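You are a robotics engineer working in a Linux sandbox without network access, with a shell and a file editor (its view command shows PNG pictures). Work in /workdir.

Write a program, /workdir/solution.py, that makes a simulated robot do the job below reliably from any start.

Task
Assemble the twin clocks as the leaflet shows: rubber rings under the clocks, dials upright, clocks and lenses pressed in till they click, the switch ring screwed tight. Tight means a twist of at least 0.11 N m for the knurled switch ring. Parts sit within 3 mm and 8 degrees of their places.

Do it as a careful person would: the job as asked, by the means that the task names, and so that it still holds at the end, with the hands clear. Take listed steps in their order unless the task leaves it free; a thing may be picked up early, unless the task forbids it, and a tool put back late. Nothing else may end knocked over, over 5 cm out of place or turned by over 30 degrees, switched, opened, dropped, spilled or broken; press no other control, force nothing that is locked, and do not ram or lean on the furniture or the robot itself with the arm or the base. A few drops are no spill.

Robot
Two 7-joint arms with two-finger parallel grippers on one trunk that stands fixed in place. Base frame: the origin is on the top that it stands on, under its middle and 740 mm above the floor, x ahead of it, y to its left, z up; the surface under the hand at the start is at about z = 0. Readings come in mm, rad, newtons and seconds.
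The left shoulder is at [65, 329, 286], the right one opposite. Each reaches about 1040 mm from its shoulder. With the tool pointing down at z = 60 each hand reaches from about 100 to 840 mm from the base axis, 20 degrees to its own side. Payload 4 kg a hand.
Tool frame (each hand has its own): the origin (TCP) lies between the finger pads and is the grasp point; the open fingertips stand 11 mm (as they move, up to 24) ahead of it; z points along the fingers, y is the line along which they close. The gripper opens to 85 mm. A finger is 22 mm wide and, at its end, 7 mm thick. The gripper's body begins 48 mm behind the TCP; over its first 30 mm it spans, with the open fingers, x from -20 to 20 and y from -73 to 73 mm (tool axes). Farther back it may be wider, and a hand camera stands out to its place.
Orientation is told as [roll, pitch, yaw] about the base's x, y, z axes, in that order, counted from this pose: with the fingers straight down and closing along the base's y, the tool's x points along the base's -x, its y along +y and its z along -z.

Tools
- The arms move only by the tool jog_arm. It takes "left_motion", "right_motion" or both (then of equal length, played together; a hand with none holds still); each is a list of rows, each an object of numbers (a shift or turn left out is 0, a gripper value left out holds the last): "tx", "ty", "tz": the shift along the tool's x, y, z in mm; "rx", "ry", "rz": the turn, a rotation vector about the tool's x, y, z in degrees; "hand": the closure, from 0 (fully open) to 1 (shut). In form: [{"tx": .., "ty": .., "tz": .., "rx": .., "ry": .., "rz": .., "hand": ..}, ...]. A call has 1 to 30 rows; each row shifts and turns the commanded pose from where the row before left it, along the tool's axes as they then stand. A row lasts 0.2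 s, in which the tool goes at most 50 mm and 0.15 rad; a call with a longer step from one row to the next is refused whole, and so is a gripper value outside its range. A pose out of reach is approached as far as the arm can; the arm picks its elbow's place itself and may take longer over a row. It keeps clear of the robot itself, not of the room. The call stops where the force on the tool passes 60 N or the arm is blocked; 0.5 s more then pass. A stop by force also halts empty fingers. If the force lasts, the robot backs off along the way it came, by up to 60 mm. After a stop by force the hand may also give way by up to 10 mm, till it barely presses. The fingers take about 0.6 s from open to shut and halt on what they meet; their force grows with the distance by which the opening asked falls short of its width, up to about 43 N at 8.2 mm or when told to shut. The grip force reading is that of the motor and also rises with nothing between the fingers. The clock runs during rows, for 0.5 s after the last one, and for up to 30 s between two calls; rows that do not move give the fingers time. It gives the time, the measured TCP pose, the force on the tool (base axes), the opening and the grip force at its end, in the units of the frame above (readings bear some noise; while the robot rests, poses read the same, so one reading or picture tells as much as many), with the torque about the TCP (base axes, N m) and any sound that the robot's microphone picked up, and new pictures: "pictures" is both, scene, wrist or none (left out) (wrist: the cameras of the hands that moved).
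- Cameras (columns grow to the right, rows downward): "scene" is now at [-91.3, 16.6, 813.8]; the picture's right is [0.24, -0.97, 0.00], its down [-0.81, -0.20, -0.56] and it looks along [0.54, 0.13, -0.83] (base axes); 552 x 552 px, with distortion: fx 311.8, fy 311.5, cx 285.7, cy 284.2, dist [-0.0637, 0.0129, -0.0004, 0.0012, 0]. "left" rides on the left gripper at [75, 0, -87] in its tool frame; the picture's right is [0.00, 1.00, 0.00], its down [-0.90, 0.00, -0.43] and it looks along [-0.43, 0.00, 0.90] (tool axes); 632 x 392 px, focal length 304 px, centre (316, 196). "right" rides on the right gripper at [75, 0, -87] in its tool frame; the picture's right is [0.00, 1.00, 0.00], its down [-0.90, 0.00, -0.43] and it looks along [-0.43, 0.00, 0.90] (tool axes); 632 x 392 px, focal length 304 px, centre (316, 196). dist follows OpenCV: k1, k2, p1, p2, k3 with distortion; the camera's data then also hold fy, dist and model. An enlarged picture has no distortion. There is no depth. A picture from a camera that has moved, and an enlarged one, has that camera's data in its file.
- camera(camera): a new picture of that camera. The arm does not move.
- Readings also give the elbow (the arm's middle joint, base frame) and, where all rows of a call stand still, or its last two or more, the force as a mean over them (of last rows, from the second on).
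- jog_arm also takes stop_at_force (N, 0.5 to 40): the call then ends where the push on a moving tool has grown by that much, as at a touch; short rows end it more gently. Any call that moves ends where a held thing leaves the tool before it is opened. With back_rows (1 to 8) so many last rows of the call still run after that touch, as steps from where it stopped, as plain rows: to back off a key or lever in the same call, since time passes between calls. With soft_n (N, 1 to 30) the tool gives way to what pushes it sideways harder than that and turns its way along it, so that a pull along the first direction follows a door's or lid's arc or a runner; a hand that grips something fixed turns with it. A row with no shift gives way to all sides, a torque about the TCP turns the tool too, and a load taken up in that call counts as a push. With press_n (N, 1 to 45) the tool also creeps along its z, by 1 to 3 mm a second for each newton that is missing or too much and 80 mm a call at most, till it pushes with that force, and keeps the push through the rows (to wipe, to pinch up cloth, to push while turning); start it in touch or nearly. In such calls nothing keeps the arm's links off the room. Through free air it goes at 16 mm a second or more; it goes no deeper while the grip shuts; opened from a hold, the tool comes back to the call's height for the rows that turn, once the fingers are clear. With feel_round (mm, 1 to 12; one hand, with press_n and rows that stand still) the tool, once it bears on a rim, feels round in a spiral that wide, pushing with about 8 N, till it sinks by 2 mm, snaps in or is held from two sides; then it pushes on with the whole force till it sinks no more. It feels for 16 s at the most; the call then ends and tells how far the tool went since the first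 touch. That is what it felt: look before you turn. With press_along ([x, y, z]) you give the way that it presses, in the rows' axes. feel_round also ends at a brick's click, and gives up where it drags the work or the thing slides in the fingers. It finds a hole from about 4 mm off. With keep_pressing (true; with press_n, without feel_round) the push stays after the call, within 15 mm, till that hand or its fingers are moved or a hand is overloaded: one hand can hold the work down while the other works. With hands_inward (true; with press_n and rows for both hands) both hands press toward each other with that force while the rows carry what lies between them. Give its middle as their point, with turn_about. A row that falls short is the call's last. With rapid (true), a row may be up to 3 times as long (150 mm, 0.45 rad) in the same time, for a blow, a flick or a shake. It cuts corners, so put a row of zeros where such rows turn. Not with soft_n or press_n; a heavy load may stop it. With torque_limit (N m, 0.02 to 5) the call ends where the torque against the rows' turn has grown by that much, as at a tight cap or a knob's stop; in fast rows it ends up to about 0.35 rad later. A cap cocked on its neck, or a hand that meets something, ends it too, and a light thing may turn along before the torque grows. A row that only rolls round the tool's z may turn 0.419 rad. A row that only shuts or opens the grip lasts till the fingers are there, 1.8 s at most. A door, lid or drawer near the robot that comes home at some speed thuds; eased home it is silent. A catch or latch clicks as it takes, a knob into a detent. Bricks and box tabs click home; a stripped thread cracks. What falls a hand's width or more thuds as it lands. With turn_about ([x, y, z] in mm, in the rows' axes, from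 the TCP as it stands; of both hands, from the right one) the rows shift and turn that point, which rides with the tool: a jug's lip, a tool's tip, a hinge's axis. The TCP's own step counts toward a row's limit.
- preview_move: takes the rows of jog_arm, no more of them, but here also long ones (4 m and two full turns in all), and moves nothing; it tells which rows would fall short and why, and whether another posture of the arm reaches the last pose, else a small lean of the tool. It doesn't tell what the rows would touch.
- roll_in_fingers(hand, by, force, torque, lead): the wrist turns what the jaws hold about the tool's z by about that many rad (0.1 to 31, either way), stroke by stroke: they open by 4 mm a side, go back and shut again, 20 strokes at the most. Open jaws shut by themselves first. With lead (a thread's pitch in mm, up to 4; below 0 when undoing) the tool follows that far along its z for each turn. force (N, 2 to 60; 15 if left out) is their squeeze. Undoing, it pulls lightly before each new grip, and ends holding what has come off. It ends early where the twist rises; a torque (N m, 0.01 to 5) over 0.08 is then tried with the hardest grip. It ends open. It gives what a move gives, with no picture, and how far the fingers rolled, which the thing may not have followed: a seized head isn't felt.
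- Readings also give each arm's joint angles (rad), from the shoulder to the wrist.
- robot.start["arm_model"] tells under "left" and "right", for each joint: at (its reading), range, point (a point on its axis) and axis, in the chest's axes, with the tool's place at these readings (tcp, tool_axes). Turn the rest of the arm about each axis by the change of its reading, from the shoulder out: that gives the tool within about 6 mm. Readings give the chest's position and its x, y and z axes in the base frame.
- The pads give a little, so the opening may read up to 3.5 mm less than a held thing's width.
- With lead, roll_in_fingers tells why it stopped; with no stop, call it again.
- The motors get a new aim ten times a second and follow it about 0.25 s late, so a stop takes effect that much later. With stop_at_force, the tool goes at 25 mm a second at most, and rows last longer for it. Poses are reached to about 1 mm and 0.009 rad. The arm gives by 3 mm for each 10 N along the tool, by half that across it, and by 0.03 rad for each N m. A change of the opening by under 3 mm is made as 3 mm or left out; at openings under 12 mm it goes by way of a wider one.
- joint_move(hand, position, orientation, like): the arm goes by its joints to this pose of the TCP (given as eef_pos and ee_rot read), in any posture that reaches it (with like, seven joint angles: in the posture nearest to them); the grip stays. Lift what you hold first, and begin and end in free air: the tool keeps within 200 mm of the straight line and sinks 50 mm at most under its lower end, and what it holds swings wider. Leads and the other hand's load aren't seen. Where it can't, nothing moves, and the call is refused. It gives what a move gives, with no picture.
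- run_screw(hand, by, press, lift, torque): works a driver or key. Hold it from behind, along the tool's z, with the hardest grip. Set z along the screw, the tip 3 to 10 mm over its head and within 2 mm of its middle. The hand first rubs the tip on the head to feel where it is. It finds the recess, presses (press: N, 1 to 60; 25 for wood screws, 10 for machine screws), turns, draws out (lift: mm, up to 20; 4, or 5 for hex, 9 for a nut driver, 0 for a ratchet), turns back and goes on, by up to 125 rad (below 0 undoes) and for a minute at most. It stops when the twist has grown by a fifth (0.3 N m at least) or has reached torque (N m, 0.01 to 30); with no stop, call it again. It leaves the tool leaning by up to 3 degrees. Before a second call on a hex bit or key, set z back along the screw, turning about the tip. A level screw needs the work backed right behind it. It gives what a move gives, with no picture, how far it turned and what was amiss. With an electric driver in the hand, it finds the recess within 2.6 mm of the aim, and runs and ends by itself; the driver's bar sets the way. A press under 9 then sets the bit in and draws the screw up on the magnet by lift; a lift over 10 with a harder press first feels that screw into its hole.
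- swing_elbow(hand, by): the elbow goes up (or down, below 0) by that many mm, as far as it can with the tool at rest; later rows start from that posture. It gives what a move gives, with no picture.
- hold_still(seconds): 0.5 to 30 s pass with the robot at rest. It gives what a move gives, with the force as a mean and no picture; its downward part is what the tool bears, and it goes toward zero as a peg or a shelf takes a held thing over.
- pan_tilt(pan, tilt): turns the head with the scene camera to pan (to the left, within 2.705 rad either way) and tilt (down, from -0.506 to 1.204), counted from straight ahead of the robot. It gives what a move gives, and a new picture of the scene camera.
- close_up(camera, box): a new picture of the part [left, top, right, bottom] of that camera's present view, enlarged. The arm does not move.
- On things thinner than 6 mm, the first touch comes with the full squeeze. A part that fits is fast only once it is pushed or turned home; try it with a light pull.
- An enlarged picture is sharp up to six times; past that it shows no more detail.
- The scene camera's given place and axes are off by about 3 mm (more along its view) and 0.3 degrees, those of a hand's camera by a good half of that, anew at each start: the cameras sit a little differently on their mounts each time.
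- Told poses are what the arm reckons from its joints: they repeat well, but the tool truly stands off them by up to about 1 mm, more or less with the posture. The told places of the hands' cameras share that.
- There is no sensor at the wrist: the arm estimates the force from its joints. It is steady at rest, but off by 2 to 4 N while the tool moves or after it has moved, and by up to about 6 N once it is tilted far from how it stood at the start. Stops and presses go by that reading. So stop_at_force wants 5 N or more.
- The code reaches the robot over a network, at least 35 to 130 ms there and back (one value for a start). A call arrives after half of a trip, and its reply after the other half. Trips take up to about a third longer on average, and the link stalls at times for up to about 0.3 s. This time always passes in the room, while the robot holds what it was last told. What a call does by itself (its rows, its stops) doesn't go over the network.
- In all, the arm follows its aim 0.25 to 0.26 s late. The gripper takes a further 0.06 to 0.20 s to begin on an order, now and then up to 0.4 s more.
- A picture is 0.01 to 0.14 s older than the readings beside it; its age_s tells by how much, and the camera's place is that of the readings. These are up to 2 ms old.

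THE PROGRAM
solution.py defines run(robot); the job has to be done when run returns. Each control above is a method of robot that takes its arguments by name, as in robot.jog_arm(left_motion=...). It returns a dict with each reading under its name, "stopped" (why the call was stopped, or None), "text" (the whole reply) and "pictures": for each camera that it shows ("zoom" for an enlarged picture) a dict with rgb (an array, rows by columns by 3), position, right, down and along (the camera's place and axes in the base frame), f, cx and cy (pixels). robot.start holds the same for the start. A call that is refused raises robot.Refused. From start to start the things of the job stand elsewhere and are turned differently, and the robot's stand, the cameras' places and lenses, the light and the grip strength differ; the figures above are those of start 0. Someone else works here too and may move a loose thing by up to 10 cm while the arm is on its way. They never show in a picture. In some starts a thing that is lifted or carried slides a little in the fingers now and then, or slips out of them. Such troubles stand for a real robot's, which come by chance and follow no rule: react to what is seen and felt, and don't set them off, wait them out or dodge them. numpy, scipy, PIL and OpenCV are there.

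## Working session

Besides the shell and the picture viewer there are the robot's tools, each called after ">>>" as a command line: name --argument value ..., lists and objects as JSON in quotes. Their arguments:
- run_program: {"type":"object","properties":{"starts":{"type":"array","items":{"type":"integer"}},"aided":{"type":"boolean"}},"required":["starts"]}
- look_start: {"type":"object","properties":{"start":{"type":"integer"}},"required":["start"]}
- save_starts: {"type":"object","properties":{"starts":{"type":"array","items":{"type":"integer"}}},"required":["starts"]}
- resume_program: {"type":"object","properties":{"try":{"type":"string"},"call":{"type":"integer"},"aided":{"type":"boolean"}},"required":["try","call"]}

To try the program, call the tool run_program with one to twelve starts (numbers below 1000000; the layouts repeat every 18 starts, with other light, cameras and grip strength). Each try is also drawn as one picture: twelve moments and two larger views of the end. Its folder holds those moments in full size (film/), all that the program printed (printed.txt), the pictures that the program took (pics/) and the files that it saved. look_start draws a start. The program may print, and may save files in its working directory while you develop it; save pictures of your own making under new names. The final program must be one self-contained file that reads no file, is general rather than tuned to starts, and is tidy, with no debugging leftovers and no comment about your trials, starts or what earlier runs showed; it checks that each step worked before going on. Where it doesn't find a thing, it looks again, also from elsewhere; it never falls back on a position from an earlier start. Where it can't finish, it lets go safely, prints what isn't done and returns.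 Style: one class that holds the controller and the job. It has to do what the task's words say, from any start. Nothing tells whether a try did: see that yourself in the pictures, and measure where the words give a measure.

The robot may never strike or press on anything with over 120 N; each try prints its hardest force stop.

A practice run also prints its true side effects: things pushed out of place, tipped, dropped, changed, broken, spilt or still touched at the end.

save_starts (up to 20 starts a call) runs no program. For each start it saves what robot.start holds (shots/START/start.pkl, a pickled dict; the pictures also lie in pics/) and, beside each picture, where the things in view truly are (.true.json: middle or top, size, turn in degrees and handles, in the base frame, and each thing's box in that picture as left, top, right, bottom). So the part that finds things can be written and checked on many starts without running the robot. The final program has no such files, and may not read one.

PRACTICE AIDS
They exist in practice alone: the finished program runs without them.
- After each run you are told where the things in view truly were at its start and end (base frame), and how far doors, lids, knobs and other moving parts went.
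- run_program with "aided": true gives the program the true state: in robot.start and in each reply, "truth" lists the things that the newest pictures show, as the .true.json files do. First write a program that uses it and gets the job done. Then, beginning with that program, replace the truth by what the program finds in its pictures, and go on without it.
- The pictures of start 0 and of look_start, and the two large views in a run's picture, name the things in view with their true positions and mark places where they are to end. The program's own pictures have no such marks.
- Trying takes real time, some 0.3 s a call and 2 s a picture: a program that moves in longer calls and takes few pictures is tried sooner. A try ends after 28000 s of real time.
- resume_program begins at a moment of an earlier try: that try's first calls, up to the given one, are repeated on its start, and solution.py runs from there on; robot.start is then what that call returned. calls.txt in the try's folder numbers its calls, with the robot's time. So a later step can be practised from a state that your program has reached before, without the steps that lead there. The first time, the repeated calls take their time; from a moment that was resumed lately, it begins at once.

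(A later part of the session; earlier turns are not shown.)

```bash
cd /workdir && cat src/60_grasp.py
```

```text
    # -------------------------------------------------------------- grasping

    @staticmethod
    def grips(name, for_fitting):
        """Ways to hold a part, each with its centre and its axis in the tool's frame."""
        hold, shape = HOLDS[KIND[name]], SHAPES[name]
        band, offsets = np.linspace(*hold.band, 5), {hold.offset, -hold.offset}
        if for_fitting:
            choices = [0], (0,) if shape.bore else (0, -5, 5), [band.mean() - hold.tips]
        else:
            choices = np.arange(-170, 181, 10) * DEG, (0,) if hold.offset else range(-8, 9, 2), (0, 1.5, 3, 5, 7, 10)
        for tilt, aside, depth, offset in itertools.product(*choices, offsets):
            axis, middle = turn([0, 1, 0], tilt) @ -UP, np.array([aside, offset, tip_reach(hold.width) - depth])
            x, _, z = (middle + np.outer(band - band.mean(), axis)).T
            bite = ramp(np.minimum(tip_reach(hold.width) - z, PAD_HALF_WIDTH - np.abs(x)), 0, 5).mean()
            if for_fitting or bite > 0.35:
                yield Record(name=name, centre=middle + axis * (shape.height / 2 - band.mean()), axis=axis,
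                             width=hold.width, for_fitting=for_fitting,
                             cost=abs(aside) / 4 if for_fitting else 2 * (1 - bite))
        if KIND[name] == "lens" and not for_fitting:
            for end, aside, depth in itertools.product((1, -1), (0, -5, 5), (3, 6)):
                yield Record(name=name, centre=np.array([aside, 0, tip_reach(shape.height) - depth]),
                             axis=np.array([0.0, end, 0.0]), width=shape.height, for_fitting=False, cost=2 - depth / 6)

    @staticmethod
    def tool_poses(grip, centre, axis):
        """The positions and rotations of a downward tool, all round a part's axis, that put it at a pose."""
        across = np.array([1.0, 0, 0]) if abs(grip.axis[1]) > 0.7 else np.array([0, 1.0, 0])
        across = unit(across - grip.axis * (across @ grip.axis))
        in_tool = np.column_stack([np.cross(across, grip.axis), across, grip.axis])
        spins = np.arctan2(axis[1], axis[0]) + np.arange(24)[:, None] * 15 * DEG
        rotations = swing(UP, axis) @ Rotation.from_rotvec(spins * UP).as_matrix() @ in_tool.T
        rotations = rotations[rotations[:, 2, 2] < -np.cos(62 * DEG)]
        return centre - rotations @ grip.centre, rotations

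    def ways_to_rest(self, grip, bearings):
        """Tool poses that stand a held part on level ground at the origin; failing that, those that lay it down."""
        shape = SHAPES[grip.name]
        points = np.vstack([self.tool_points(grip.width), self.tool_points(grip.width + 12)])
        sideways = [heading(bearing) * np.sin(tilt * DEG) + UP * np.cos(tilt * DEG)
                    for bearing in bearings for tilt in (70, 90, 110) if not shape.bore]
        ways = []
        for axes, fall, cost in (([UP], 1.5, 0), (sideways, 5, 4)):
            for axis in axes if not ways else ():
                positions, rotations = self.tool_poses(grip, -UP * (shape.corners @ swing(UP, axis)[2]).min(), axis)
                gaps = np.maximum(1.4 - positions[:, 2] - (rotations[:, 2] @ points.T).min(1), 0)
                ways += [Record(axis=axis, position=position + gap * UP, rotation=rotation,
                                cost=cost * (1 + abs(axis[2]) / 3) + 0.6 * gap / fall + 1.5 * (1 + rotation[2, 2]))
                         for position, rotation, gap in zip(positions, rotations, gaps) if gap <= fall]
        return ways

    @staticmethod
    def wrist_strain(hand, rotation):
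        """How near, from 0 to 1, the wrist's last joint is to its ends."""
        yaw = np.arctan2(-rotation[1, 0], -rotation[0, 0])
        return float(ramp(abs(wrap(yaw - SIDE[hand] * 130 * DEG)), 110 * DEG, 170 * DEG))

    def crowding(self, views, points):
        """The share of some points that lie, for all that the views tell, in a loose thing."""
        taken = np.ones(len(points))
        for view in views:
            if not hasattr(view, "bare"):
                view.bare = (1 - self.shade(view, "taken")) * view.seen
            taken = np.minimum(taken, 1 - sample(view.bare, self.project(view, points)))
        return float((taken * (points[:, 2] < self.height_at(points) + 25)).mean())

    def overhang(self, views, points, spot, radius):
        """A cost for tool points that reach into a loose clock or hang low over any thing but that at a spot."""
        cost = 0.0
        for clock in self.bulky:
            if np.linalg.norm((clock - spot)[:2]) > 22:
                distances = np.linalg.norm((points - clock)[points[:, 2] < clock[2] + 20, :2], axis=1)
                cost = max(cost, 6 * ramp(distances.min(initial=99), 42, 30))
        ground = np.column_stack([points[:, :2], self.height_at(points) + 8])
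        low = (points[:, 2] < CLUTTER_HEIGHT) & (ground[:, 2] < BOARD_TOP + 9)
        low &= np.linalg.norm((points - spot)[:, :2], axis=1) > radius + 25
        return cost + (40 * self.crowding(views, ground[low]) * low.mean() if low.any() else 0)

    def clear_grasps(self, part, for_fitting):
        """For each orientation and opening of the tool, the best grasp that keeps clear of what is fixed."""
        best = {}
        for grip in self.grips(part.name, for_fitting):
            positions, rotations = self.tool_poses(grip, part.centre, part.axis)
            resting = None
            for spare in (17, 8) if len(positions) else ():
                fingers, body = self.finger_points(grip.width + spare), self.hand_points(grip.width + spare)
                points = np.vstack([self.finger_points(grip.width), fingers, fingers - 40 * UP, body * [1.1, 1.1, 1]])
                world = points @ rotations.transpose(0, 2, 1) + positions[:, None]
                rooms = (world[..., 2] - self.height_at(world)).min(1)
                if resting is None and rooms.max() > 1.2:
                    resting = min((way.cost for way in self.ways_to_rest(grip, [0])), default=np.inf)
                for position, rotation, room in zip(*(values[rooms > 1.2] for values in (positions, rotations, rooms))):
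                    cost = grip.cost + resting + 0.6 * (spare < 17) + 1.5 * (1 + rotation[2, 2]) + 1.5 * ramp(room, 4, 0)
                    key = (spare, grip.centre[1], *rotation.round(2).ravel())
                    if cost < (best[key].cost if key in best else np.inf):
                        best[key] = Record(grip=grip, opening=grip.width + spare, cost=cost, position=position,
                                           rotation=rotation, offset=grip.centre[1])
        return best.values()

    def grasps(self, part, seat, for_fitting):
        """Grasps of a part with either hand, the best first."""
        found, views = [], part.views + self.overview
        for grasp in self.clear_grasps(part, for_fitting):
            position, rotation = grasp.position, grasp.rotation
            if self.headroom([(position - back * rotation[:, 2], rotation) for back in (0, 100)]) < 0:
                continue
            fingers, body = (points(grasp.opening) @ rotation.T + position
                             for points in (self.finger_points, self.hand_points))
            cost = grasp.cost + 12 * self.crowding(views, fingers)
            cost += self.overhang(views, np.vstack([fingers, body]), part.centre, SHAPES[part.name].size)
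            cost += sum(1.5 for other, turned in self.failed_grasps if np.linalg.norm(other - position) < 12
                        and np.abs(np.diag(turned.T @ rotation))[1:].min() > 0.93)
            for hand in HANDS:
                ease = self.ease(hand, position, rotation)
                effort = cost + 1.5 * (1 - ease) + self.wrist_strain(hand, rotation)
                effort += 0.3 * (hand != part.views[0].camera) + 0.02 * (3 - np.trace(self.pose(hand)[1].T @ rotation))
                if for_fitting:
                    effort += 4 * (self.ease(hand, self.seat_centre(seat)) < 0.05)
                    if part.needle is not None:
                        effort += 2 * self.wrist_strain(hand, swing(part.needle, self.needle_aim()) @ rotation)
                if ease > 0:
                    found.append(Record(**{**vars(grasp), "hand": hand, "cost": effort}))
        return sorted(found, key=lambda grasp: grasp.cost)

    def hover(self, position, rotation, points, away):
        """The nearest place, some way off a pose, from which the tool can travel."""
        for distance in (60, 75, 95, 120, 150):
            if self.clearance([(position + away * distance, rotation)], points, self.airspace) >= HEADWAY:
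                break
        return position + away * distance

    @staticmethod
    def varied(options, count):
        """The first few of some options that differ clearly in the tool's orientation."""
        chosen = []
        for option in options:
            if all(np.trace(other.rotation.T @ option.rotation) < 2.95 or other.hand != option.hand for other in chosen):
                chosen.append(option)
                yield option
                if len(chosen) == count:
                    return

    def approach(self, options):
        """Brings a hand before the best of some poses that its arm can reach; gives that option, or None."""
        options = list(self.varied(options, 30))
        log("options", len(options), [g.hand[0] + "%.1f" % g.cost for g in options[:4]])
        for insist, batch in ((False, options[:8]), (True, options[:2]), (False, options[8:])):
            for option in sorted(batch, key=lambda option: option.cost + 0.7 * (option.hand != batch[0].hand)):
                hand, position, rotation = option.hand, option.position, option.rotation
                start = self.hover(position - 10 * rotation[:, 2], rotation, self.tool_points(option.opening), -rotation[:, 2])
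                self.use(hand)
                if abs(self.width(hand) - option.opening) > 2:
                    self.open_to(hand, option.opening)
                self.failed_grasps.append((position, rotation))
                if self.travel(hand, start, rotation, [(position, rotation)], insist):
                    return option
                self.failed_grasps.pop()
        return None

    def raking_strokes(self, part):
        """Strokes of the shut fingers that draw a part into the open, the best first."""
        body = SHAPES[part.name].corners @ swing(UP, part.axis).T + part.centre
        floor, top = body[:, 2].min(), body[:, 2].max()
        points = self.tool_points(0) * [1.05, 1.05, 1]
        leans = [np.eye(3)] + [turn(heading(bearing * DEG), lean * DEG) for bearing in range(0, 360, 30) for lean in (18, 35)]
        strokes = []
        for way in map(heading, np.arange(0, 360, 15) * DEG):
            track, aside = np.outer(np.arange(0, RAKE_LENGTH + 1, 10), way), np.cross(UP, way)
            if (self.height_at(body + track[2:, None]) > floor + 3).any():
                continue
            around = part.centre + track[-1] + circle(0, 0, 0, SHAPES[part.name].size + 25)
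            cost = (6 * (self.height_at(around) > floor + 3).mean() + 6 * self.crowding(self.overview, around)
                    - min(self.ease(hand, around.mean(0)) for hand in self.hands_for(part.centre)[:1])
                    - abs(way @ part.axis) - way[0] * (part.centre[0] < OPEN_LANE))
            for lean, facing, shift in itertools.product(leans, (aside, -aside), (0, -5, 5)):
                rotation = lean @ turn(UP, np.arctan2(facing[1], facing[0])) @ TOOL_DOWN
                tool = points @ rotation.T
                position = part.centre + shift * aside - (tool[:80:4].mean(0) @ aside) * aside
                position[2] = floor + 3 - tool[:, 2].min()
                low = (tool + position)[tool[:, 2] + position[2] < top + 2]
                position -= way * ((low @ way).max() - (body @ way).min() + 3)
                room = self.clearance([(position + step, rotation) for step in track], points, self.heights)
                if room > 1.2 and self.headroom([(position + track[-1], rotation)]) > 0:
                    strokes += [Record(hand=hand, position=position, rotation=rotation, opening=0, way=way,
                                       cost=cost + abs(shift) / 10 + 2 * (1 + rotation[2, 2]) - 1.5 * ease
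                                       + self.wrist_strain(hand, rotation))
                                for hand in HANDS for ease in [self.ease(hand, position, rotation)] if ease > 0]
        return sorted(strokes, key=lambda stroke: stroke.cost)

    def rake(self, part):
        """Draws a part that no hand can grasp out of its corner."""
        stroke = self.approach(self.raking_strokes(part))
        if not stroke:
            raise Setback(f"the {part.name} lies where no hand can get at it")
        hand = stroke.hand
        log("rake", hand, stroke.position, stroke.way, stroke.rotation[:, 2])
        if self.feel_towards(hand, stroke.position, stroke.rotation) < 4:
            self.feel_towards(hand, self.pose(hand)[0] + RAKE_LENGTH * stroke.way, stroke.rotation, 4)
            self.move(hand, self.pose(hand)[0] - 8 * stroke.way)
        log("raked", self.pose(hand)[0])
        self.withdraw(hand)

    def confirm(self, part, hand):
        """The part's pose as the hand that is about to grasp it sees it."""
        shape = SHAPES[part.name]
        view = self.close_up(hand, part.centre, shape.size + 10)
        if part.axis[2] > 0.99999:
            again = self.refine(part.name, [view], part.centre, UP, (2, 2, 0.01, 1e-4, 1e-4))
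        else:
            again = self.settled(self.refine(part.name, part.views + [view], part.centre, part.axis, (2, 2, 2, 0.1, 0.1)))
        pixels = self.project(view, 0.9 * shape.corners @ swing(UP, again.axis).T + again.centre)
        bare = sample((1 - self.shade(view, "taken")) * view.seen, pixels).mean()
        log("confirm", again.centre - part.centre, again.scores[-1], bare)
        save("confirm", view, self, again)
        if (again.scores[-1].sum() < 0.45 and bare > 0.25) or np.linalg.norm(again.centre - part.centre) > 4:
            raise Setback(f"the {part.name} is no longer where it was")
        return again

    def pick(self, part, grasp):
        """From just before a part, grasps it; tells whether it came up with a light pull."""
        hand, grip, rotation = grasp.hand, grasp.grip, grasp.rotation
        log("grasp", hand, grip.centre, grip.axis, "tool z", rotation[:, 2], "x", rotation[:, 0], grasp.opening, grasp.cost)
        seen = self.confirm(part, hand)
        position = seen.centre - rotation @ grip.centre
        start = position - rotation[:, 2] * ((position - self.pose(hand)[0]) @ rotation[:, 2])
        self.glide(hand, [(start, rotation)])
        if self.feel_towards(hand, position, rotation) > 2.5:
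            log("down", self.pose(hand)[0] - position, self.state[hand + "_contact_force"])
            self.move(hand, start)
            raise Setback(f"the fingers met something on their way to the {part.name}")
        self.jog(hand, [{"hand": 1.0}])
        log("closed", self.width(hand), self.state[hand + "_finger_force"], self.state[hand + "_contact_force"])
        if abs(self.width(hand) - grip.width) > 3.2:
            self.open_to(hand, grasp.opening)
            self.move(hand, start)
            raise Setback(f"the fingers did not close on the {part.name}")
        here, turned = self.pose(hand)
        grip.hand, grip.centre, grip.axis = hand, (seen.centre - here) @ turned, seen.axis @ turned
        grip.centre[1] = grasp.offset
        grip.needle = None if part.needle is None else part.needle @ turned
        self.grip = grip
        if self.feel_towards(hand, here + 12 * UP, rotation, 6) > 6:
            self.move(hand, here)
            self.let_go(10)
            return False
        self.failed_grasps.pop()
        self.glide(hand, self.line(self.pose(hand), (start + 12 * UP, rotation), 20))
        self.check_grip()
        return True

    def check_grip(self):
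        grip = self.grip
        log("width", self.width(grip.hand))
        if abs(self.width(grip.hand) - grip.width) > 3.2:
            raise Setback(f"the {grip.name} has left the fingers")

    def held_pose(self, name, view, centre, axis, rotation):
        """The fit of a held part: about where it was grasped, else slid down, else slid and turned in the pads."""
        frame, down = rotation @ swing(UP, axis @ rotation), swing(UP, axis @ rotation)[2] ** 2

        def best(trials, slack):
            fits = [self.refine(name, [view], *trial, (*slack, 0.01, 0.03), frame) for trial in trials]
            return max(fits, key=lambda fit: fit.score)

        fit = best([(centre, axis)], (1.5, 0.5, 2))
        lower = best([(centre + slide * rotation[:, 2], axis) for slide in (3, 6, 9)], 0.3 + 2.7 * down)
        log("in hand", (fit.centre - centre) @ rotation, fit.scores.ravel(), "lower", (lower.centre - centre) @ rotation, lower.score)
        if (lower.centre - centre) @ rotation[:, 2] > 2.5 and lower.score > fit.score - 0.06:
            fit = lower
        if KIND[name] == "lens":
            return fit
        places = centre + lattice(np.arange(-5, 5.1, 0.5), [0], np.arange(-3, 8.1, 0.5)) @ rotation.T
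        axes = [turn(rotation[:, 1], angle * DEG) @ axis for angle in range(-40, 41, 8)]
        askew = best(self.best_places(name, [view], centre, places, axes, SHAPES[name].size / 40)[:3], (1.5, 0.5, 2))
        log("   askew", (askew.centre - centre) @ rotation, angle_between(askew.axis, axis) / DEG, askew.score)
        return askew if askew.score > fit.score + 0.15 else fit

    def look_in_hand(self):
        """Corrects the held part's pose in the tool's frame by a picture, and notes if it has slid too far."""
        grip = self.grip
        self.check_grip()
        position, rotation = self.pose(grip.hand)
        centre = position + rotation @ grip.centre
        view = self.close_up(grip.hand, centre, SHAPES[grip.name].size + 12)
        fit = self.held_pose(grip.name, view, centre, rotation @ grip.axis, rotation)
        save("inhand", view, self, fit)
        truly(self, grip.name, centre, rotation)
        if fit.scores[0, 0] < 0.25 or not grip.for_fitting and KIND[grip.name] == "lens":
            grip.for_fitting = False
            return
        grip.centre, grip.axis = (fit.centre - position) @ rotation, fit.axis @ rotation
        grip.for_fitting &= angle_between(grip.axis, -UP) < 10 * DEG and abs(grip.centre[0]) < 8
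        if grip.needle is not None:
            needle, clarity, _ = self.read_dial([view], fit)
            log("needle in hand", angle_between(needle @ rotation, grip.needle) / DEG, clarity)
            grip.needle = needle @ rotation if clarity > 0.2 else grip.needle

    def let_go(self, spare):
        """Opens the fingers and draws them back along the tool."""
        hand, grip = self.grip.hand, self.grip
        self.open_to(hand, grip.width + spare)
        self.grip = None
        self.withdraw(hand)

    def withdraw(self, hand):
        position, rotation = self.pose(hand)
        points = self.tool_points(self.width(hand), self.holding(hand))
        if self.clearance([(position, rotation)], points, self.airspace) < HEADWAY:
            clear = self.hover(position, rotation, points, -rotation[:, 2])
            self.glide(hand, self.line((position, rotation), (clear, rotation), 20))

    def free_spots(self, name):
        """Bare, level places on the board where a hand can take a part up again, the roomiest first."""
        spots = []
        for spot in self.placed(self.board, lattice(np.arange(-75, 76, 15), np.arange(-245, 246, 15), [BOARD_TOP])):
            room = 0
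            for radius in np.arange(0, SHAPES[name].size + 46, 6):
                ring = spot + circle(0, 0, 0, radius, 24)
                off_level = self.height_at(ring) - BOARD_TOP
                if off_level.max() > 0 or self.crowding(self.overview, ring + 4 * UP) > 0.05:
                    break
                if off_level.min() < 0 and radius < SHAPES[name].size + 10:
                    break
                room = radius - SHAPES[name].size
            room = min([room] + [np.linalg.norm((clock - spot)[:2]) - 45 - SHAPES[name].size for clock in self.bulky])
            ease = max(min(self.ease(hand, spot + 20 * UP), self.ease(hand, np.r_[self.housing[:2], 90]))
                       for hand in HANDS)
            if room > 8 and ease > 0.3:
                spots.append((room / 20 + ease, spot))
        return sorted(spots, key=lambda entry: -entry[0])

    def resting_options(self):
        """Tool poses that set the held part on a free spot, the best first."""
        grip, hand = self.grip, self.grip.hand
        points, body = self.tool_points(grip.width + 12), self.hand_points(grip.width + 12)
        here, turned = self.pose(hand)
        ways = sorted(self.ways_to_rest(grip, np.arange(0, 360, 30) * DEG), key=lambda way: way.cost)[:48]
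        options = []
        for (merit, spot), way in itertools.product(self.free_spots(grip.name)[:60], ways):
            position, rotation = spot + way.position, way.rotation
            ease = self.ease(hand, position, rotation)
            if way.axis[2] < 1:
                bearing = np.arctan2(way.axis[1], way.axis[0])
                onward = (spot + 20 * UP, turn(UP, bearing) @ turn([0, 1, 0], 45 * DEG) @ TOOL_DOWN)
                ease = min(ease, self.ease(hand, *onward), self.headroom([onward]) / 70 - 1,
                           self.clearance([onward], body, self.airspace - 45))
            if (ease > 0 and self.clearance([(position, rotation)], points, self.heights) > 1.2
                    and self.headroom([(position - 70 * rotation[:, 2], rotation)]) > 0):
                cost = (way.cost - merit - 1.5 * ease + np.linalg.norm(position - here) / 400
                        + 0.15 * (3 - np.trace(turned.T @ rotation)) + self.wrist_strain(hand, rotation)
                        + self.overhang(self.overview, points @ rotation.T + position, spot, 0))
                options.append(Record(hand=hand, position=position, rotation=rotation, cost=cost, spot=spot))
        return sorted(options, key=lambda option: option.cost)

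    def set_down(self):
        """Stands the held part on a free spot, or else lays it there so that it can be stood up next."""
        grip, hand = self.grip, self.grip.hand
        options = list(self.varied(self.resting_options(), 24))
        for insist, batch in ((False, options), (True, options[:3])):
            for option in batch:
                position, rotation = option.position, option.rotation
                above = self.hover(position, rotation, self.tool_points(grip.width, grip), UP)
                then = [(position, rotation), (position - 70 * rotation[:, 2], rotation)]
                if self.travel(hand, above, rotation, then, insist):
                    log("set down at", option.spot, "tool z", rotation[:, 2], "axis", rotation @ grip.axis)
                    self.check_grip()
                    self.glide(hand, self.line((above, rotation), (position + 18 * UP, rotation), 20))
                    self.feel_towards(hand, position - 0.5 * UP, rotation, 3)
                    log("landed", self.pose(hand)[0] - position)
                    self.let_go(12)
                    self.last_seen[grip.name] = option.spot + UP * SHAPES[grip.name].height / 2
                    return
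        raise Setback(f"there is no place in reach to set the {grip.name} down")
```

```bash
cd /workdir && cat src/70_job.py src/90_debug.py
```

```text
    # --------------------------------------------------------------- fitting

    def seat_centre(self, seat, foot=None):
        height = (seat.foot if foot is None else foot) + SHAPES[seat.part].height / 2
        return self.placed(self.housing, [*seat.at, height])

    @staticmethod
    def beneath(seat):
        return [other for other in SEATS[:SEATS.index(seat)] if other.at == seat.at]

    def needle_aim(self):
        return heading(self.housing[2] + NEEDLE_AT_REST)

    def fitting_rotation(self, near):
        """The tool's orientation, close to a given one, that holds the part upright and a dial the right way up."""
        grip = self.grip
        rotation = swing(near @ grip.axis, UP) @ near
        if grip.needle is not None:
            needle = rotation @ grip.needle
            rotation = turn(UP, np.arctan2(*self.needle_aim()[1::-1]) - np.arctan2(*needle[1::-1])) @ rotation
        return rotation

    def tool_over(self, seat, foot, rotation):
        return self.seat_centre(seat, foot) - rotation @ self.grip.centre

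    def foot_height(self):
        position, rotation = self.pose(self.grip.hand)
        return (position + rotation @ self.grip.centre)[2] - SHAPES[self.grip.name].height / 2

    def carry_to(self, seat):
        """Carries the held part to where the hand's camera looks down on its seat; tells whether that is in reach."""
        hand = self.grip.hand
        level = max(top[0, 2] for top in self.fixtures()) + HEADWAY + 12
        turns = (0, 30, -30, 60, -60, 90, -90, 135, -135, 180) if self.grip.needle is None else (0,)
        rotations = [self.fitting_rotation(turn(UP, angle * DEG) @ self.pose(hand)[1]) for angle in turns]
        rotations.sort(key=lambda rotation: self.wrist_strain(hand, rotation) > 0.3)
        for insist, batch in ((False, rotations), (True, rotations[:1])):
            for rotation in batch:
                above, home = (self.tool_over(seat, foot, rotation) for foot in (level, seat.foot))
                if self.travel(hand, above - 50 * rotation[:, 0], rotation, [(above, rotation), (home, rotation)], insist):
                    return True
        return False

    def sight_seat(self, seat):
        """Measures the housing past the held part."""
        hand = self.grip.hand
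        position, rotation = self.pose(hand)
        view = self.close_up(hand, self.seat_centre(seat, seat.mouth), 70)
        view = self.masked(view, [self.load_points(self.grip) @ rotation.T + position])
        place, quality = self.track_housing([view], 15, np.arange(-9, 10, 1.5) * DEG, (4, 3, 2.5, 2, 1.5, 1, 1), 0.4)
        log("sight seat", (place - self.housing) * [1, 1, 57.3], quality)
        save("seat", view, self, (housing_model(self.fitted), place))
        for other in self.beneath(seat):
            centre = self.placed(place, [*other.at, self.seat_centre(other)[2]])
            log("beneath", self.likeness(other.part, [view], centre, UP))
            if self.likeness(other.part, [view], centre, UP)[0, 1] < -0.1:
                self.fitted.remove(other)
                raise Setback(f"the {other.label} is gone")
        if quality < 0.5:
            raise Setback("the housing is not where it was")
        self.housing = place

    def press(self, hand, force, **options):
        """Presses straight down; tells whether a click was heard."""
        down = (self.pose(hand)[1].T @ -UP).tolist()
        reply = self.jog(hand, [{}] * 10, press_n=force, press_along=down, **options)
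        log("press", force, options, self.pose(hand)[0], np.array(self.state[hand + "_ee_rot"]) / DEG, self.state[hand + "_contact_force"], brief(reply))
        return "snap" in reply["text"]

    def enter(self, seat):
        """Lowers the held part into the mouth of its seat, feeling for it if it does not slip in."""
        hand, kind = self.grip.hand, KIND[seat.part]
        position, rotation = self.pose(hand)
        rotation = self.fitting_rotation(rotation)
        level = self.foot_height()
        above, near = ((self.tool_over(seat, foot, rotation), rotation) for foot in (level, seat.mouth + 8))
        self.glide(hand, self.line(self.pose(hand), above, 20) + self.line(above, near, 15))
        inside = max(seat.foot + 3, seat.mouth - 20) if kind == "clock" else seat.mouth - 5
        self.check_grip()
        self.begun.add(seat.label)
        self.feel_towards(hand, self.tool_over(seat, inside, rotation), rotation, 3)
        log("enter foot", self.foot_height(), inside, np.array(self.state[hand + "_ee_rot"]) / DEG, self.state[hand + "_contact_force"], brief(self.state))
        clicked = "snap" in self.state["text"]
        if self.foot_height() > inside + 2.2:
            clicked |= self.press(hand, 10, feel_round=4)
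            log("felt foot", self.foot_height())
        if self.foot_height() > seat.mouth - 2:
            self.grip.for_fitting = False
            raise Setback(f"the {seat.label} does not go in")
        return clicked

    def lower_onto(self, seat, hand, height, start):
        """Brings the empty, upright tool down over a seat."""
        rotation = swing(self.pose(hand)[1][:, 2], -UP) @ self.pose(hand)[1]
        position = np.r_[self.seat_centre(seat)[:2], height]
        if not self.travel(hand, position + start * UP, rotation, [(position, rotation)]):
            raise Setback(f"the {seat.label} is out of reach")
        self.feel_towards(hand, position, rotation)

    def push_home(self, seat, hand):
        """Presses on the top of a lens or on the bezel of a clock with the fingertips."""
        width = 44 if KIND[seat.part] == "clock" else 0
        self.open_to(hand, width)
        self.lower_onto(seat, hand, seat.foot + SHAPES[seat.part].height + tip_reach(width) + 2, 30)
        clicked = self.press(hand, 34)
        self.withdraw(hand)
        return clicked

    def tighten(self, seat, hand):
        """Screws the switch ring down; tells whether the twist rose to the torque."""
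        tight = False
        for _ in range(4):
            if not tight:
                self.state = self.robot.roll_in_fingers(hand=hand, by=10, force=30, lead=THREAD_PITCH,
                                                        torque=TIGHTENING_TORQUE)
                log("roll", self.pose(hand)[0], brief(self.state))
                tight = "rose to the torque" in self.state["text"]
        self.open_to(hand, 44)
        self.withdraw(hand)
        return tight

    def fasten(self, seat):
        hand, kind = self.grip.hand, KIND[seat.part]
        fast = self.enter(seat)
        fast = fast or self.press(hand, HOLDS[kind].force)
        log("pressed foot", self.foot_height(), seat.foot)
        if kind == "switch ring":
            self.grip = None
            fast = self.tighten(seat, hand)
        else:
            self.let_go(10)
            fast = fast or kind == "rubber ring" or self.push_home(seat, hand)
        if fast:
            self.fastened.add(seat.label)

    def dial_error(self, needle):
        return abs(wrap(np.arctan2(*needle[1::-1]) - self.housing[2] - NEEDLE_AT_REST))

    def inspect(self, seat, hands):
        """Looks at a seat from two sides; tells whether its part is on it as it should be."""
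        centre, kind = self.seat_centre(seat), KIND[seat.part]
        views = self.two_views(centre, SHAPES[seat.part].size + 14, hands)
        if not views:
            raise Setback(f"the {seat.label} can not be looked at")
        part = self.refine(seat.part, views, centre, UP, (2, 2, 2, 0.06, 0.06))
        for view in views: save("inspect", view, self, part)
        miss, tilt = part.centre - centre, angle_between(part.axis, UP)
        log("sits?", seat.label, miss, tilt / DEG, part.scores.ravel())
        if kind == "clock":
            needle, clarity, _ = self.read_dial(views, part)
            log("dial error", self.dial_error(needle) / DEG, clarity)
            if clarity > 0.1 and self.dial_error(needle) > 7 * DEG:
                return False
        depth, lean = (2.5, 4 * DEG) if SHAPES[seat.part].bore else (4.5, 8 * DEG)
        return self.plausible(part) and np.linalg.norm(miss[:2]) < 3.5 and abs(miss[2]) < depth and tilt < lean

    def finish_in_place(self, seat, part):
        """Fastens a part that is on its seat already; tells whether that was what it needed."""
        hand, kind = part.views[0].camera, KIND[seat.part]
        miss = part.centre - self.seat_centre(seat)
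        if np.linalg.norm(miss[:2]) > 3.5 or miss[2] > 5 or not self.upright(part):
            return False
        if kind == "rubber ring":
            return self.inspect(seat, [hand])
        if kind == "clock" and self.dial_error(part.needle) > 5 * DEG:
            return False
        if seat.label in self.fastened:
            return True
        if kind == "switch ring":
            self.open_to(hand, 44)
            self.lower_onto(seat, hand, part.centre[2] - 3 + tip_reach(31), 30)
            return self.tighten(seat, hand)
        return self.push_home(seat, hand)

    def fetch(self, seat, part):
        """Takes a part up, or else gets it to where it can be taken up next time."""
        self.begun.discard(seat.label)
        self.fastened.discard(seat.label)
        self.last_seen[part.name] = part.centre
        grasp = self.approach(self.grasps(part, seat, True)) or self.approach(self.grasps(part, seat, False))
        if not grasp:
            self.rake(part)
        elif not self.pick(part, grasp) and seat.part != "switch ring":
            self.fastened.add(seat.label)

    def advance(self, seat):
        """One round towards filling a seat; tells whether it is filled."""
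        self.survey()
        if not self.grip:
            part = self.find(seat)
            if self.finish_in_place(seat, part):
                return True
            self.fetch(seat, part)
        if not self.grip:
            return False
        hand = self.grip.hand
        if self.grip.for_fitting and self.grip.name == seat.part and self.carry_to(seat):
            self.sight_seat(seat)
            self.look_in_hand()
            if self.grip.for_fitting:
                self.fasten(seat)
                if seat.label not in self.fastened or not self.inspect(seat, [hand, *HANDS]):
                    raise Setback(f"the {seat.label} is not home")
                return True
        else:
            self.look_in_hand()
        self.set_down()
        return False

    def recover(self):
        """After a setback: notes a part that is lost, and lifts both hands clear."""
        grip = self.grip
        if grip:
            self.state = self.robot.hold_still(seconds=1.5)
            log("recover width", self.width(grip.hand), self.pose(grip.hand)[0], brief(self.state))
            if abs(self.width(grip.hand) - grip.width) > 3.2:
                position, rotation = self.pose(grip.hand)
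                below = position + rotation @ grip.centre
                self.last_seen[grip.name] = np.r_[below[:2], self.height_at(below) + SHAPES[grip.name].height / 2]
                self.open_to(grip.hand, grip.width + 15)
                self.grip = None
        for hand in HANDS:
            self.withdraw(hand)

    def attempt(self, step, *arguments):
        """Runs a step and gives its result; after a setback it gets the hands clear and gives None."""
        try:
            return step(*arguments)
        except (Setback, self.robot.Refused, ValueError, cv2.error) as setback:
            log(f"Setback: {setback}", trace(setback))
            if step != self.recover:
                self.attempt(self.recover)
        return None

    def let_down(self):
        """Lowers what is still held till it touches, beside the work, and lets go of it."""
        hand = self.grip.hand
        self.park(hand)
        position, rotation = self.pose(hand)
        self.feel_towards(hand, np.r_[position[:2], 20], rotation)
        self.let_go(12)

    def next_seat(self, rounds):
        """The first seat in the leaflet's order that is open and still worth a try."""
        for seat in SEATS:
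            ready = all(other in self.fitted for other in self.beneath(seat))
            if seat not in self.fitted and ready and rounds.count(seat) < ROUNDS:
                return seat
        return None

    def assemble(self):
        rounds = []
        if any(self.attempt(self.learn_bench, pan) for pan in (0.15, 0.15, 0.4, -0.1)):
            while seat := self.next_seat(rounds):
                rounds.append(seat)
                log("-----", seat.label, self.state["clock"])
                if self.attempt(self.advance, seat):
                    self.fitted.append(seat)
                    self.last_seen.pop(seat.part, None)
        for step in (self.set_down, self.let_down):
            if self.grip:
                self.attempt(step)
        for hand in HANDS:
            self.attempt(self.park, hand)
        missing = [seat.label for seat in SEATS if seat not in self.fitted]
        print("Not done: " + ", ".join(missing) if missing else "The twin clocks are assembled.")


def run(robot):
    ClockAssembler(robot).assemble()


ROUNDS = 12
np.set_printoptions(precision=2, suppress=True, linewidth=200)
COUNT = [0]
LOG = open('log.txt', 'w')
def log(*a):
    print(*[round(float(x), 2) if isinstance(x, (float, np.floating)) else x for x in a], file=LOG, flush=True)
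def brief(reply):
    return [l[:230] for l in reply["text"].splitlines() if any(k in l for k in ("heard", "stopped", "first touch", "rolled"))]
def save(tag, view, A, what):
    import pickle
    COUNT[0] += 1
    pickle.dump((view, what), open("%03d_%s.pkl" % (COUNT[0], tag), "wb"))
NAMES = {'green lamp lens': 'green lens', 'orange lamp lens': 'orange lens', 'blue lamp lens': 'blue lens', 'rubber mounting ring': 'rubber ring',
         'knurled switch ring': 'switch ring', 'black speedometer': 'black clock', 'white rev counter': 'white clock'}
def _enlarged(self, camera, box):
    reply = self.robot.close_up(camera=camera, box=[int(round(edge)) for edge in box])
    self.truth = reply.get("truth") or []
    return self.view(camera, reply["pictures"]["zoom"])
ClockAssembler.enlarged = _enlarged
def truly(A, name, centre, rotation):
    for t in A.truth:
        if NAMES.get(t["name"]) == name and np.linalg.norm(t["centre"] - centre) < 40:
            log("   TRUE", (t["centre"] - centre) @ rotation, "tilt", t["tilt"], "yaw", t["yaw"])
_shortfall = ClockAssembler.shortfall
def _logged(self, hand, path):
    text = _shortfall(self, hand, path)
    if text:
        log("   objection", hand, path[-1][0].round(), path[-1][1][:, 2], path[-1][1][:, 0], " ".join(text.split())[:260])
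    return text
ClockAssembler.shortfall = _logged
_routes = ClockAssembler.routes
def _r(self, hand, goal):
    n = 0
    for path in _routes(self, hand, goal):
        n += 1
        yield path
    if not n:
        log("   no route", hand, goal[0], goal[1][:, 2], goal[1][:, 0], "from", self.pose(hand)[0])
ClockAssembler.routes = _r

def trace(e):
    import traceback
    return traceback.format_exc() if isinstance(e, (ValueError, cv2.error)) else ""
JL = open('joints.txt', 'w')
_jog = ClockAssembler.jog
def _j(self, hand, rows, **o):
    r = _jog(self, hand, rows, **o)
    p, R = self.pose(hand)
    print(round(r["clock"], 1), hand[0], len(rows), p.round(), R[:, 2], round(np.arctan2(-R[1, 0], -R[0, 0]) / DEG), np.array(r[hand + "_joint angles"]), np.array(r[hand + "_elbow"]).round(), file=JL, flush=True)
    return r
ClockAssembler.jog = _j
```

```bash
cd /workdir && grep -v objection runs/022_start9/log.txt | cut -c1-260 | head -150
```

```text
spot housing [264. 148.   0.] 2.12
calibrate left 3 [268.65 149.92   0.  ] 0.9 [-0.35 -1.16  1.15  1.6   0.57  0.21]
calibrate right 3 [268.09 149.86  -0.  ] 0.91 [ 0.28  2.09 -1.56  0.23  0.5   0.24]
head 0.87
----- green lens 48.4
survey [-0.05 -0.05  0.  ] 0.87
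examine green lens [186.39 346.56  33.  ] -> [183.91 342.06  30.  ] [-0.  0.  1.] [0.8  0.35 0.58 0.43]
options 17 ['r1.4', 'r1.4', 'r1.4', 'r1.4']
grasp right [ 0.    0.   23.36] [ 0.  0. -1.] tool z [ 0. -0. -1.] x [ 0.53 -0.85  0.  ] 34.6 1.43
confirm [ 0.22 -0.32 -0.  ] [0.81 0.46] 0.21
closed 18.0 42.2 [1.0, 1.4, -1.6]
width 18.0
sight seat [-0.01 -0.34 -0.06] 0.93
width 18.0
in hand [0.4  0.53 0.99] [0.53 0.44] lower [-0.02  0.05  1.94] 0.87
   TRUE [ 1.66 -0.89 -0.7 ] tilt 0 yaw -170.0
width 18.0
enter foot 71.61 72.3 [ -0.29   0.   122.21] [1.8, -1.1, -0.9] []
press 25 {} [252.  187.  101.9] [ -0.17   0.   122.21] [-0.3, -7.2, 24.6] []
pressed foot 66.01 67.0
press 34 {} [252.4 185.  114.1] [ -0.29   0.   122.21] [-4.1, -13.3, 33.0] []
Setback: the green lens is not home 
----- green lens 103.0
survey [0.03 0.48 0.  ] 0.86
examine green lens [252.19 185.56  79.  ] -> [252.49 187.02  80.5 ] [-0. -0.  1.] [0.64 0.4  0.75 0.46]
press 34 {} [251.9 185.4 114.5] [  0.4    0.4  -70.19] [-1.6, -11.9, 33.4] []
options 30 ['r7.4', 'r7.4', 'r7.7', 'r7.8']
grasp right [ 0.    0.   23.36] [ 0.  0. -1.] tool z [ 0.  0. -1.] x [0.09 1.   0.  ] 34.6 7.39
confirm [ 0.11 -0.61  0.  ] [0.76 0.44] 0.11
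closed 17.2 41.8 [1.3, -0.1, -0.2]
   touch [ -1.   -0.6 -11.9] [0.2, -1.7, -0.4] stopped in row 2 (right hand): the force on the tool changed by as much as was asked; the commanded pose now lies on the row's line, as far along as t
   touch [ -0.9  -0.6 -11.9] [-0.8, -0.2, -1.5] stopped in row 4 (right hand): the force on the tool changed by as much as was asked; the commanded pose now lies on the row's line, as far along as t
----- green lens 142.1
survey [-0.78 -0.19  0.01] 0.86
examine green lens [252.19 185.56  79.  ] -> [251.25 186.16  80.5 ] [-0. -0.  1.] [0.7  0.41 0.74 0.46]
----- orange lens 155.5
survey [-0.77 -0.19  0.01] 0.86
examine orange lens [211.42 296.21  41.  ] -> [210.89 295.48  30.  ] [-0. -0.  1.] [0.73 0.38 0.79 0.45]
options 24 ['r0.8', 'r0.8', 'r0.8', 'r0.8']
grasp right [ 0.    0.   23.36] [ 0.  0. -1.] tool z [ 0.  0. -1.] x [-0.37  0.93  0.  ] 34.6 0.77
confirm [-0.49 -0.86 -0.  ] [0.81 0.46] 0.1
closed 18.0 41.4 [1.3, 1.3, -0.7]
width 18.0
sight seat [-0.49  0.2   0.72] 0.95
width 18.0
in hand [ 0.35 -0.1   0.1 ] [0.51 0.37] lower [-0.03 -0.02  0.91] 0.9
   TRUE [1.01 0.52 0.59] tilt 0 yaw -90.0
width 18.0
enter foot 73.1 72.3 [  0.    -0.29 -68.41] [1.6, -0.6, -1.2] []
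press 25 {} [252.4 147.8 102.3] [  0.11  -0.17 -68.3 ] [-3.6, -9.2, 25.8] []
pressed foot 67.4 67.0
press 34 {} [251.4 150.  114.6] [  0.69   0.17 -68.53] [0.4, -9.6, 33.8] []
Setback: the orange lens is not home 
----- orange lens 207.5
survey [-0.25 -0.29  0.  ] 0.86
examine orange lens [251.59 149.56  79.  ] -> [251.4  150.09  80.5 ] [-0.  0.  1.] [0.72 0.4  0.76 0.46]
press 34 {} [251.7 150.5 114.4] [  0.52   0.   -69.5 ] [-0.2, -10.1, 35.0] []
options 30 ['r7.7', 'r7.8', 'r7.9', 'r8.0']
grasp right [ 0.    0.   23.36] [ 0.  0. -1.] tool z [ 0. -0. -1.] x [-0.17  0.99 -0.  ] 34.6 7.65
confirm [ 0.18 -0.4   0.  ] [0.76 0.44] 0.04
closed 16.7 42.3 [1.5, 1.4, 0.0]
   touch [  0.   0. -12.] [1.8, 1.4, 0.0] stopped in row 2 (right hand): the force on the tool changed by as much as was asked; the commanded pose now lies on the row's line, as far along as t
   touch [ -0.1   0.  -12. ] [2.1, 0.8, -0.6] stopped in row 4 (right hand): the force on the tool changed by as much as was asked; the commanded pose now lies on the row's line, as far along as t
----- orange lens 243.2
survey [-0.24 -0.18  0.  ] 0.86
examine orange lens [251.59 149.56  79.  ] -> [251.82 149.85  80.5 ] [-0. -0.  1.] [0.82 0.42 0.75 0.45]
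----- blue lens 255.2
survey [-0.23 -0.18  0.  ] 0.88
examine blue lens [210.4  384.62  41.  ] -> [210.6  385.73  30.  ] [-0. -0.  1.] [0.83 0.48 0.66 0.37]
options 0 []
options 30 ['r1.5', 'r1.5', 'r1.7', 'r1.8']
grasp right [-8.86  0.   25.21] [ 0.34  0.   -0.94] tool z [ 0.08  0.33 -0.94] x [0.22 0.91 0.34] 34.6 1.5
confirm [-0.32 -0.44  0.  ] [0.95 0.48] 0.0
closed 17.2 41.6 [1.5, 0.3, -0.4]
width 17.2
width 17.2
in hand [-0.01 -0.06 -0.07] [0.41 0.32] lower [0.21 0.03 1.69] 0.46
   TRUE [ 0.24 -0.15 -0.23] tilt 1 yaw -90.0
set down at [284.57   9.23  18.  ] tool z [-0.09  0.33 -0.94] axis [0. 0. 1.]
width 17.2
landed [ 1.29 -0.06  0.7 ]
----- blue lens 295.9
survey [-0.25 -0.18  0.  ] 0.88
examine blue lens [288.18   9.46  33.  ] -> [285.21   9.14  30.  ] [ 0. -0.  1.] [0.74 0.5  0.7  0.39]
options 30 ['r0.0', 'r0.0', 'r0.0', 'r0.0']
grasp right [ 0.    0.   23.36] [ 0.  0. -1.] tool z [-0.  0. -1.] x [-0.45  0.89  0.  ] 34.6 0.0
confirm [ 0.25 -0.1   0.  ] [0.76 0.5 ] 0.03
closed 18.0 41.7 [2.2, -0.2, -1.9]
width 18.0
sight seat [0.12 0.21 0.02] 0.91
width 18.0
in hand [ 0.31 -0.68 -0.65] [0.61 0.42] lower [-0.    0.01  2.86] 0.61
   TRUE [ 0.36 -0.22 -0.1 ] tilt 0 yaw -62.0
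width 18.0
enter foot 72.75 72.3 [ -0.57  -0.4  -63.08] [2.7, 0.8, -1.0] []
press 25 {} [252.4 113.7 102.2] [ -0.17  -0.52 -63.03] [-2.5, -8.2, 25.0] ['heard: snap']
pressed foot 67.65 67.0
sits? blue lens [-0.2   0.3   1.22] 0.18 [0.83 0.52 0.74 0.53]
----- switch ring 333.4
survey [-0.34 -0.36  0.  ] 0.87
examine switch ring [215.52 -30.75  25.  ] -> [215.17 -29.25  23.  ] [-0.  0.  1.] [ 0.57 -0.25  0.69  0.18  0.66  0.35]
options 30 ['r0.9', 'r0.9', 'r0.9', 'r0.9']
grasp right [ 0.    0.   20.41] [ 0.  0. -1.] tool z [ 0. -0. -1.] x [ 0.66 -0.75  0.  ] 48 0.86
confirm [0.29 0.21 0.  ] [ 0.78 -0.13] 0.1
closed 31.2 41.5 [1.1, 1.5, 1.3]
width 31.2
sight seat [-0.41 -0.56 -0.08] 0.9
width 31.2
in hand [ 0.03  0.06 -0.77] [0.35 0.35] lower [-0.    0.01  2.51] 0.39
   askew [-5.23 -0.27  6.4 ] 7.94 0.66
   TRUE [ 1.24 -0.25 -0.59] tilt 0 yaw -61.0
width 31.2
enter foot 89.08 90.0 [ -0.17   0.29 160.89] [1.2, 2.0, -2.5] []
press 8 {} [200.  149.  114.3] [ -0.11   0.29 160.89] [0.5, -1.5, 8.3] []
pressed foot 89.08 86.0
roll [200.6 149.3 112.2] ['fingers rolled: 10.001']
roll [200.5 148.8 110.7] ['fingers rolled: 8.447', 'stopped: the twist at the wrist rose to the torque asked for']
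sits? switch ring [0.51 0.4  0.84] 1.04 [ 0.72  0.15  0.76 -0.  ]
----- rubber ring under the black clock 492.2
survey [0.06 0.27 0.  ] 0.87
examine rubber ring [309.93 292.62  23.  ] -> [310.27 293.34  23.5 ] [-0.  0.  1.] [0.92 0.52 0.94 0.45]
options 30 ['r0.4', 'r0.5', 'r0.5', 'r0.6']
grasp right [ 0.   27.   24.72] [ 0.  0. -1.] tool z [ 0. -0. -1.] x [-0.69  0.73 -0.  ] 23.7 0.43
confirm [-0.    0.15 -0.  ] [0.85 0.5 ] 0.0
closed 6.8 41.9 [2.1, -0.3, -0.2]
width 6.8
sight seat [0.03 0.66 0.04] 0.9
width 6.8
in hand [0.44 0.09 1.51] [0.51 0.34] lower [0.21 0.13 2.23] 0.83
   askew [ 0.79 -0.24  0.9 ] 0.95 0.87
   TRUE [ 0.91 -0.56 -0.98] tilt 1 yaw -88.0
width 6.8
enter foot 94.23 95.0 [ -0.8    0.   -46.81] [2.3, 0.4, 0.5] []
press 8 {} [297.9 182.2 124.2] [ -0.69   0.   -46.81] [3.1, -1.2, 7.1] []
pressed foot 91.79 94.5
sits? rubber ring under the black clock [-0.57  0.09 -0.51] 1.5 [0.88 0.41 0.82 0.32]
----- rubber ring under the white clock 534.8
track [ 0.04 -0.36  0.  ] 0.76 [ 0.03 -0.36  0.  ] 0.76
survey [ 0.04 -0.36  0.  ] 0.76
examine rubber ring [309.96 385.26  23.  ] -> [311.22 385.67  23.5 ] [0. 0. 1.] [0.9  0.47 0.93 0.37]
options 24 ['l0.9', 'l0.9', 'l0.9', 'l0.9']
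grasp left [ 0.   27.   24.72] [ 0.  0. -1.] tool z [ 0.  0. -1.] x [ 0.34 -0.94  0.  ] 23.7 0.91
confirm [-0.32 -0.1   0.  ] [0.88 0.44] 0.0
closed 6.8 41.6 [0.2, -0.2, 1.0]
width 6.8
sight seat [ 0.5  -0.45  0.15] 0.82
width 6.8
in hand [ 0.25  0.18 -0.46] [0.47 0.31] lower [ 0.06  0.07 -0.29] 0.78
   askew [-0.43  0.15 -0.69] 7.56 0.82
   TRUE [-0.23 -0.73 -0.65] tilt 1 yaw -89.0
```

```bash
cd /workdir && grep -v objection runs/022_start1/log.txt | cut -c1-260 | sed -n '/^----- switch/,/^----- rubber/p'
```

```text
----- switch ring 177.3
survey [-0.44  0.16 -0.  ] 0.9
examine switch ring [ 263.94 -129.28   25.  ] -> [ 265.42 -131.32   23.  ] [ 0. -0.  1.] [ 0.81  0.11  0.61 -0.28]
options 30 ['l0.8', 'l0.8', 'l0.9', 'l0.9']
grasp left [ 0.    0.   20.41] [ 0.  0. -1.] tool z [-0.  0. -1.] x [ 0.54 -0.84 -0.  ] 48 0.82
confirm [0.18 0.19 0.  ] [0.81 0.08] 0.06
closed 32.0 31.6 [-0.9, 1.5, -0.6]
width 32.0
track [ 0.03 -0.64 -0.01] 0.65 [-0.06 -0.77 -0.01] 0.65
sight seat [ 0.03 -0.64 -0.32] 0.65
width 32.0
in hand [0.25 0.34 0.42] [0.41 0.  ] lower [-0.04  0.11  1.08] 0.35
   askew [-2.83 -0.05  6.41] 40.0 0.28
   TRUE [-0.12  0.09  0.5 ] tilt 0 yaw -90.0
width 32.0
enter foot 90.28 90.0 [  0.23  -0.4  123.13] [-1.5, 1.4, -1.4] []
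press 8 {} [252.3  49.6 114.5] [  0.11  -0.4  123.13] [-1.6, 2.4, 7.9] []
pressed foot 88.78 86.0
roll [251.6  49.9 112.5] ['fingers rolled: 10.001']
roll [252.5  49.7 111.8] ['fingers rolled: 8.482', 'stopped: the twist at the wrist rose to the torque asked for']
sits? switch ring [-0.42 -0.49  0.09] 0.52 [ 0.81 -0.03  0.69 -0.27]
Setback: the switch ring is not home 
----- switch ring 310.6
survey [-0.6  0.8  0. ] 0.89
examine switch ring [251.63  49.25  91.  ] -> [251.66  50.19  92.5 ] [-0. -0.  1.] [0.67 0.44 0.76 0.3 ]
----- rubber ring under the black clock 321.8
```

```bash
cd /workdir && ls runs/022_start9 | head -20; grep -n -i "snap\|heard" runs/022_start9/calls.txt | cut -c1-200 | head; sed -n 1,5p runs/022_start9/calls.txt | cut -c1-250; cat runs/022_start9/printed.txt | head -30; grep -c snap runs/02[12]*/log.txt; grep -h "^press \|^enter" runs/02[0-2]*/log.txt | grep -v "press 8" | cut -c1-150 | awk '/^press/' | grep -v snap
```

```text
001_confirm.pkl
002_seat.pkl
003_inhand.pkl
004_confirm.pkl
005_confirm.pkl
006_seat.pkl
007_inhand.pkl
008_confirm.pkl
009_confirm.pkl
010_inhand.pkl
011_confirm.pkl
012_seat.pkl
013_inhand.pkl
014_inspect.pkl
015_inspect.pkl
016_confirm.pkl
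017_seat.pkl
018_inhand.pkl
019_inspect.pkl
020_inspect.pkl
1 0.1 s preview_move
2 2.5 s jog_arm
3 2.7 s preview_move
4 6.7 s jog_arm
5 7.9 s pan_tilt
The twin clocks are assembled.
runs/021_start0/log.txt:4
runs/021_start12/log.txt:5
runs/021_start15/log.txt:5
runs/021_start6/log.txt:5
runs/022_start1/log.txt:5
runs/022_start10/log.txt:5
runs/022_start4/log.txt:5
runs/022_start5/log.txt:5
runs/022_start8/log.txt:5
runs/022_start9/log.txt:3
press 10 {'feel_round': 4} [295.2  10.4 123.7] [  -0.69   -1.09 -113.39] [-1.3, 0.3, 0.6] ['the right tool went since the first touch: [0.3, -0.7, -4.
press 25 {} [302.9  86.3 102. ] [  0.    -0.11 -69.73] [-1.7, -6.3, 26.7] []
press 10 {'feel_round': 4} [392.6 107.2 123.5] [ -0.69  -1.2  105.31] [-0.3, 0.9, -0.3] ['the left tool went since the first touch: [-1.3, 0.1, -3.7]'
press 10 {'feel_round': 4} [294.2 -38.9 124.4] [   0.69    1.43 -116.2 ] [2.7, -0.1, -0.1] ['the right tool went since the first touch: [-0.8, -2.4, -
press 25 {} [252.  187.  101.9] [ -0.17   0.   122.21] [-0.3, -7.2, 24.6] []
press 34 {} [252.4 185.  114.1] [ -0.29   0.   122.21] [-4.1, -13.3, 33.0] []
press 34 {} [251.9 185.4 114.5] [  0.4    0.4  -70.19] [-1.6, -11.9, 33.4] []
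press 25 {} [252.4 147.8 102.3] [  0.11  -0.17 -68.3 ] [-3.6, -9.2, 25.8] []
press 34 {} [251.4 150.  114.6] [  0.69   0.17 -68.53] [0.4, -9.6, 33.8] []
press 34 {} [251.7 150.5 114.4] [  0.52   0.   -69.5 ] [-0.2, -10.1, 35.0] []
```

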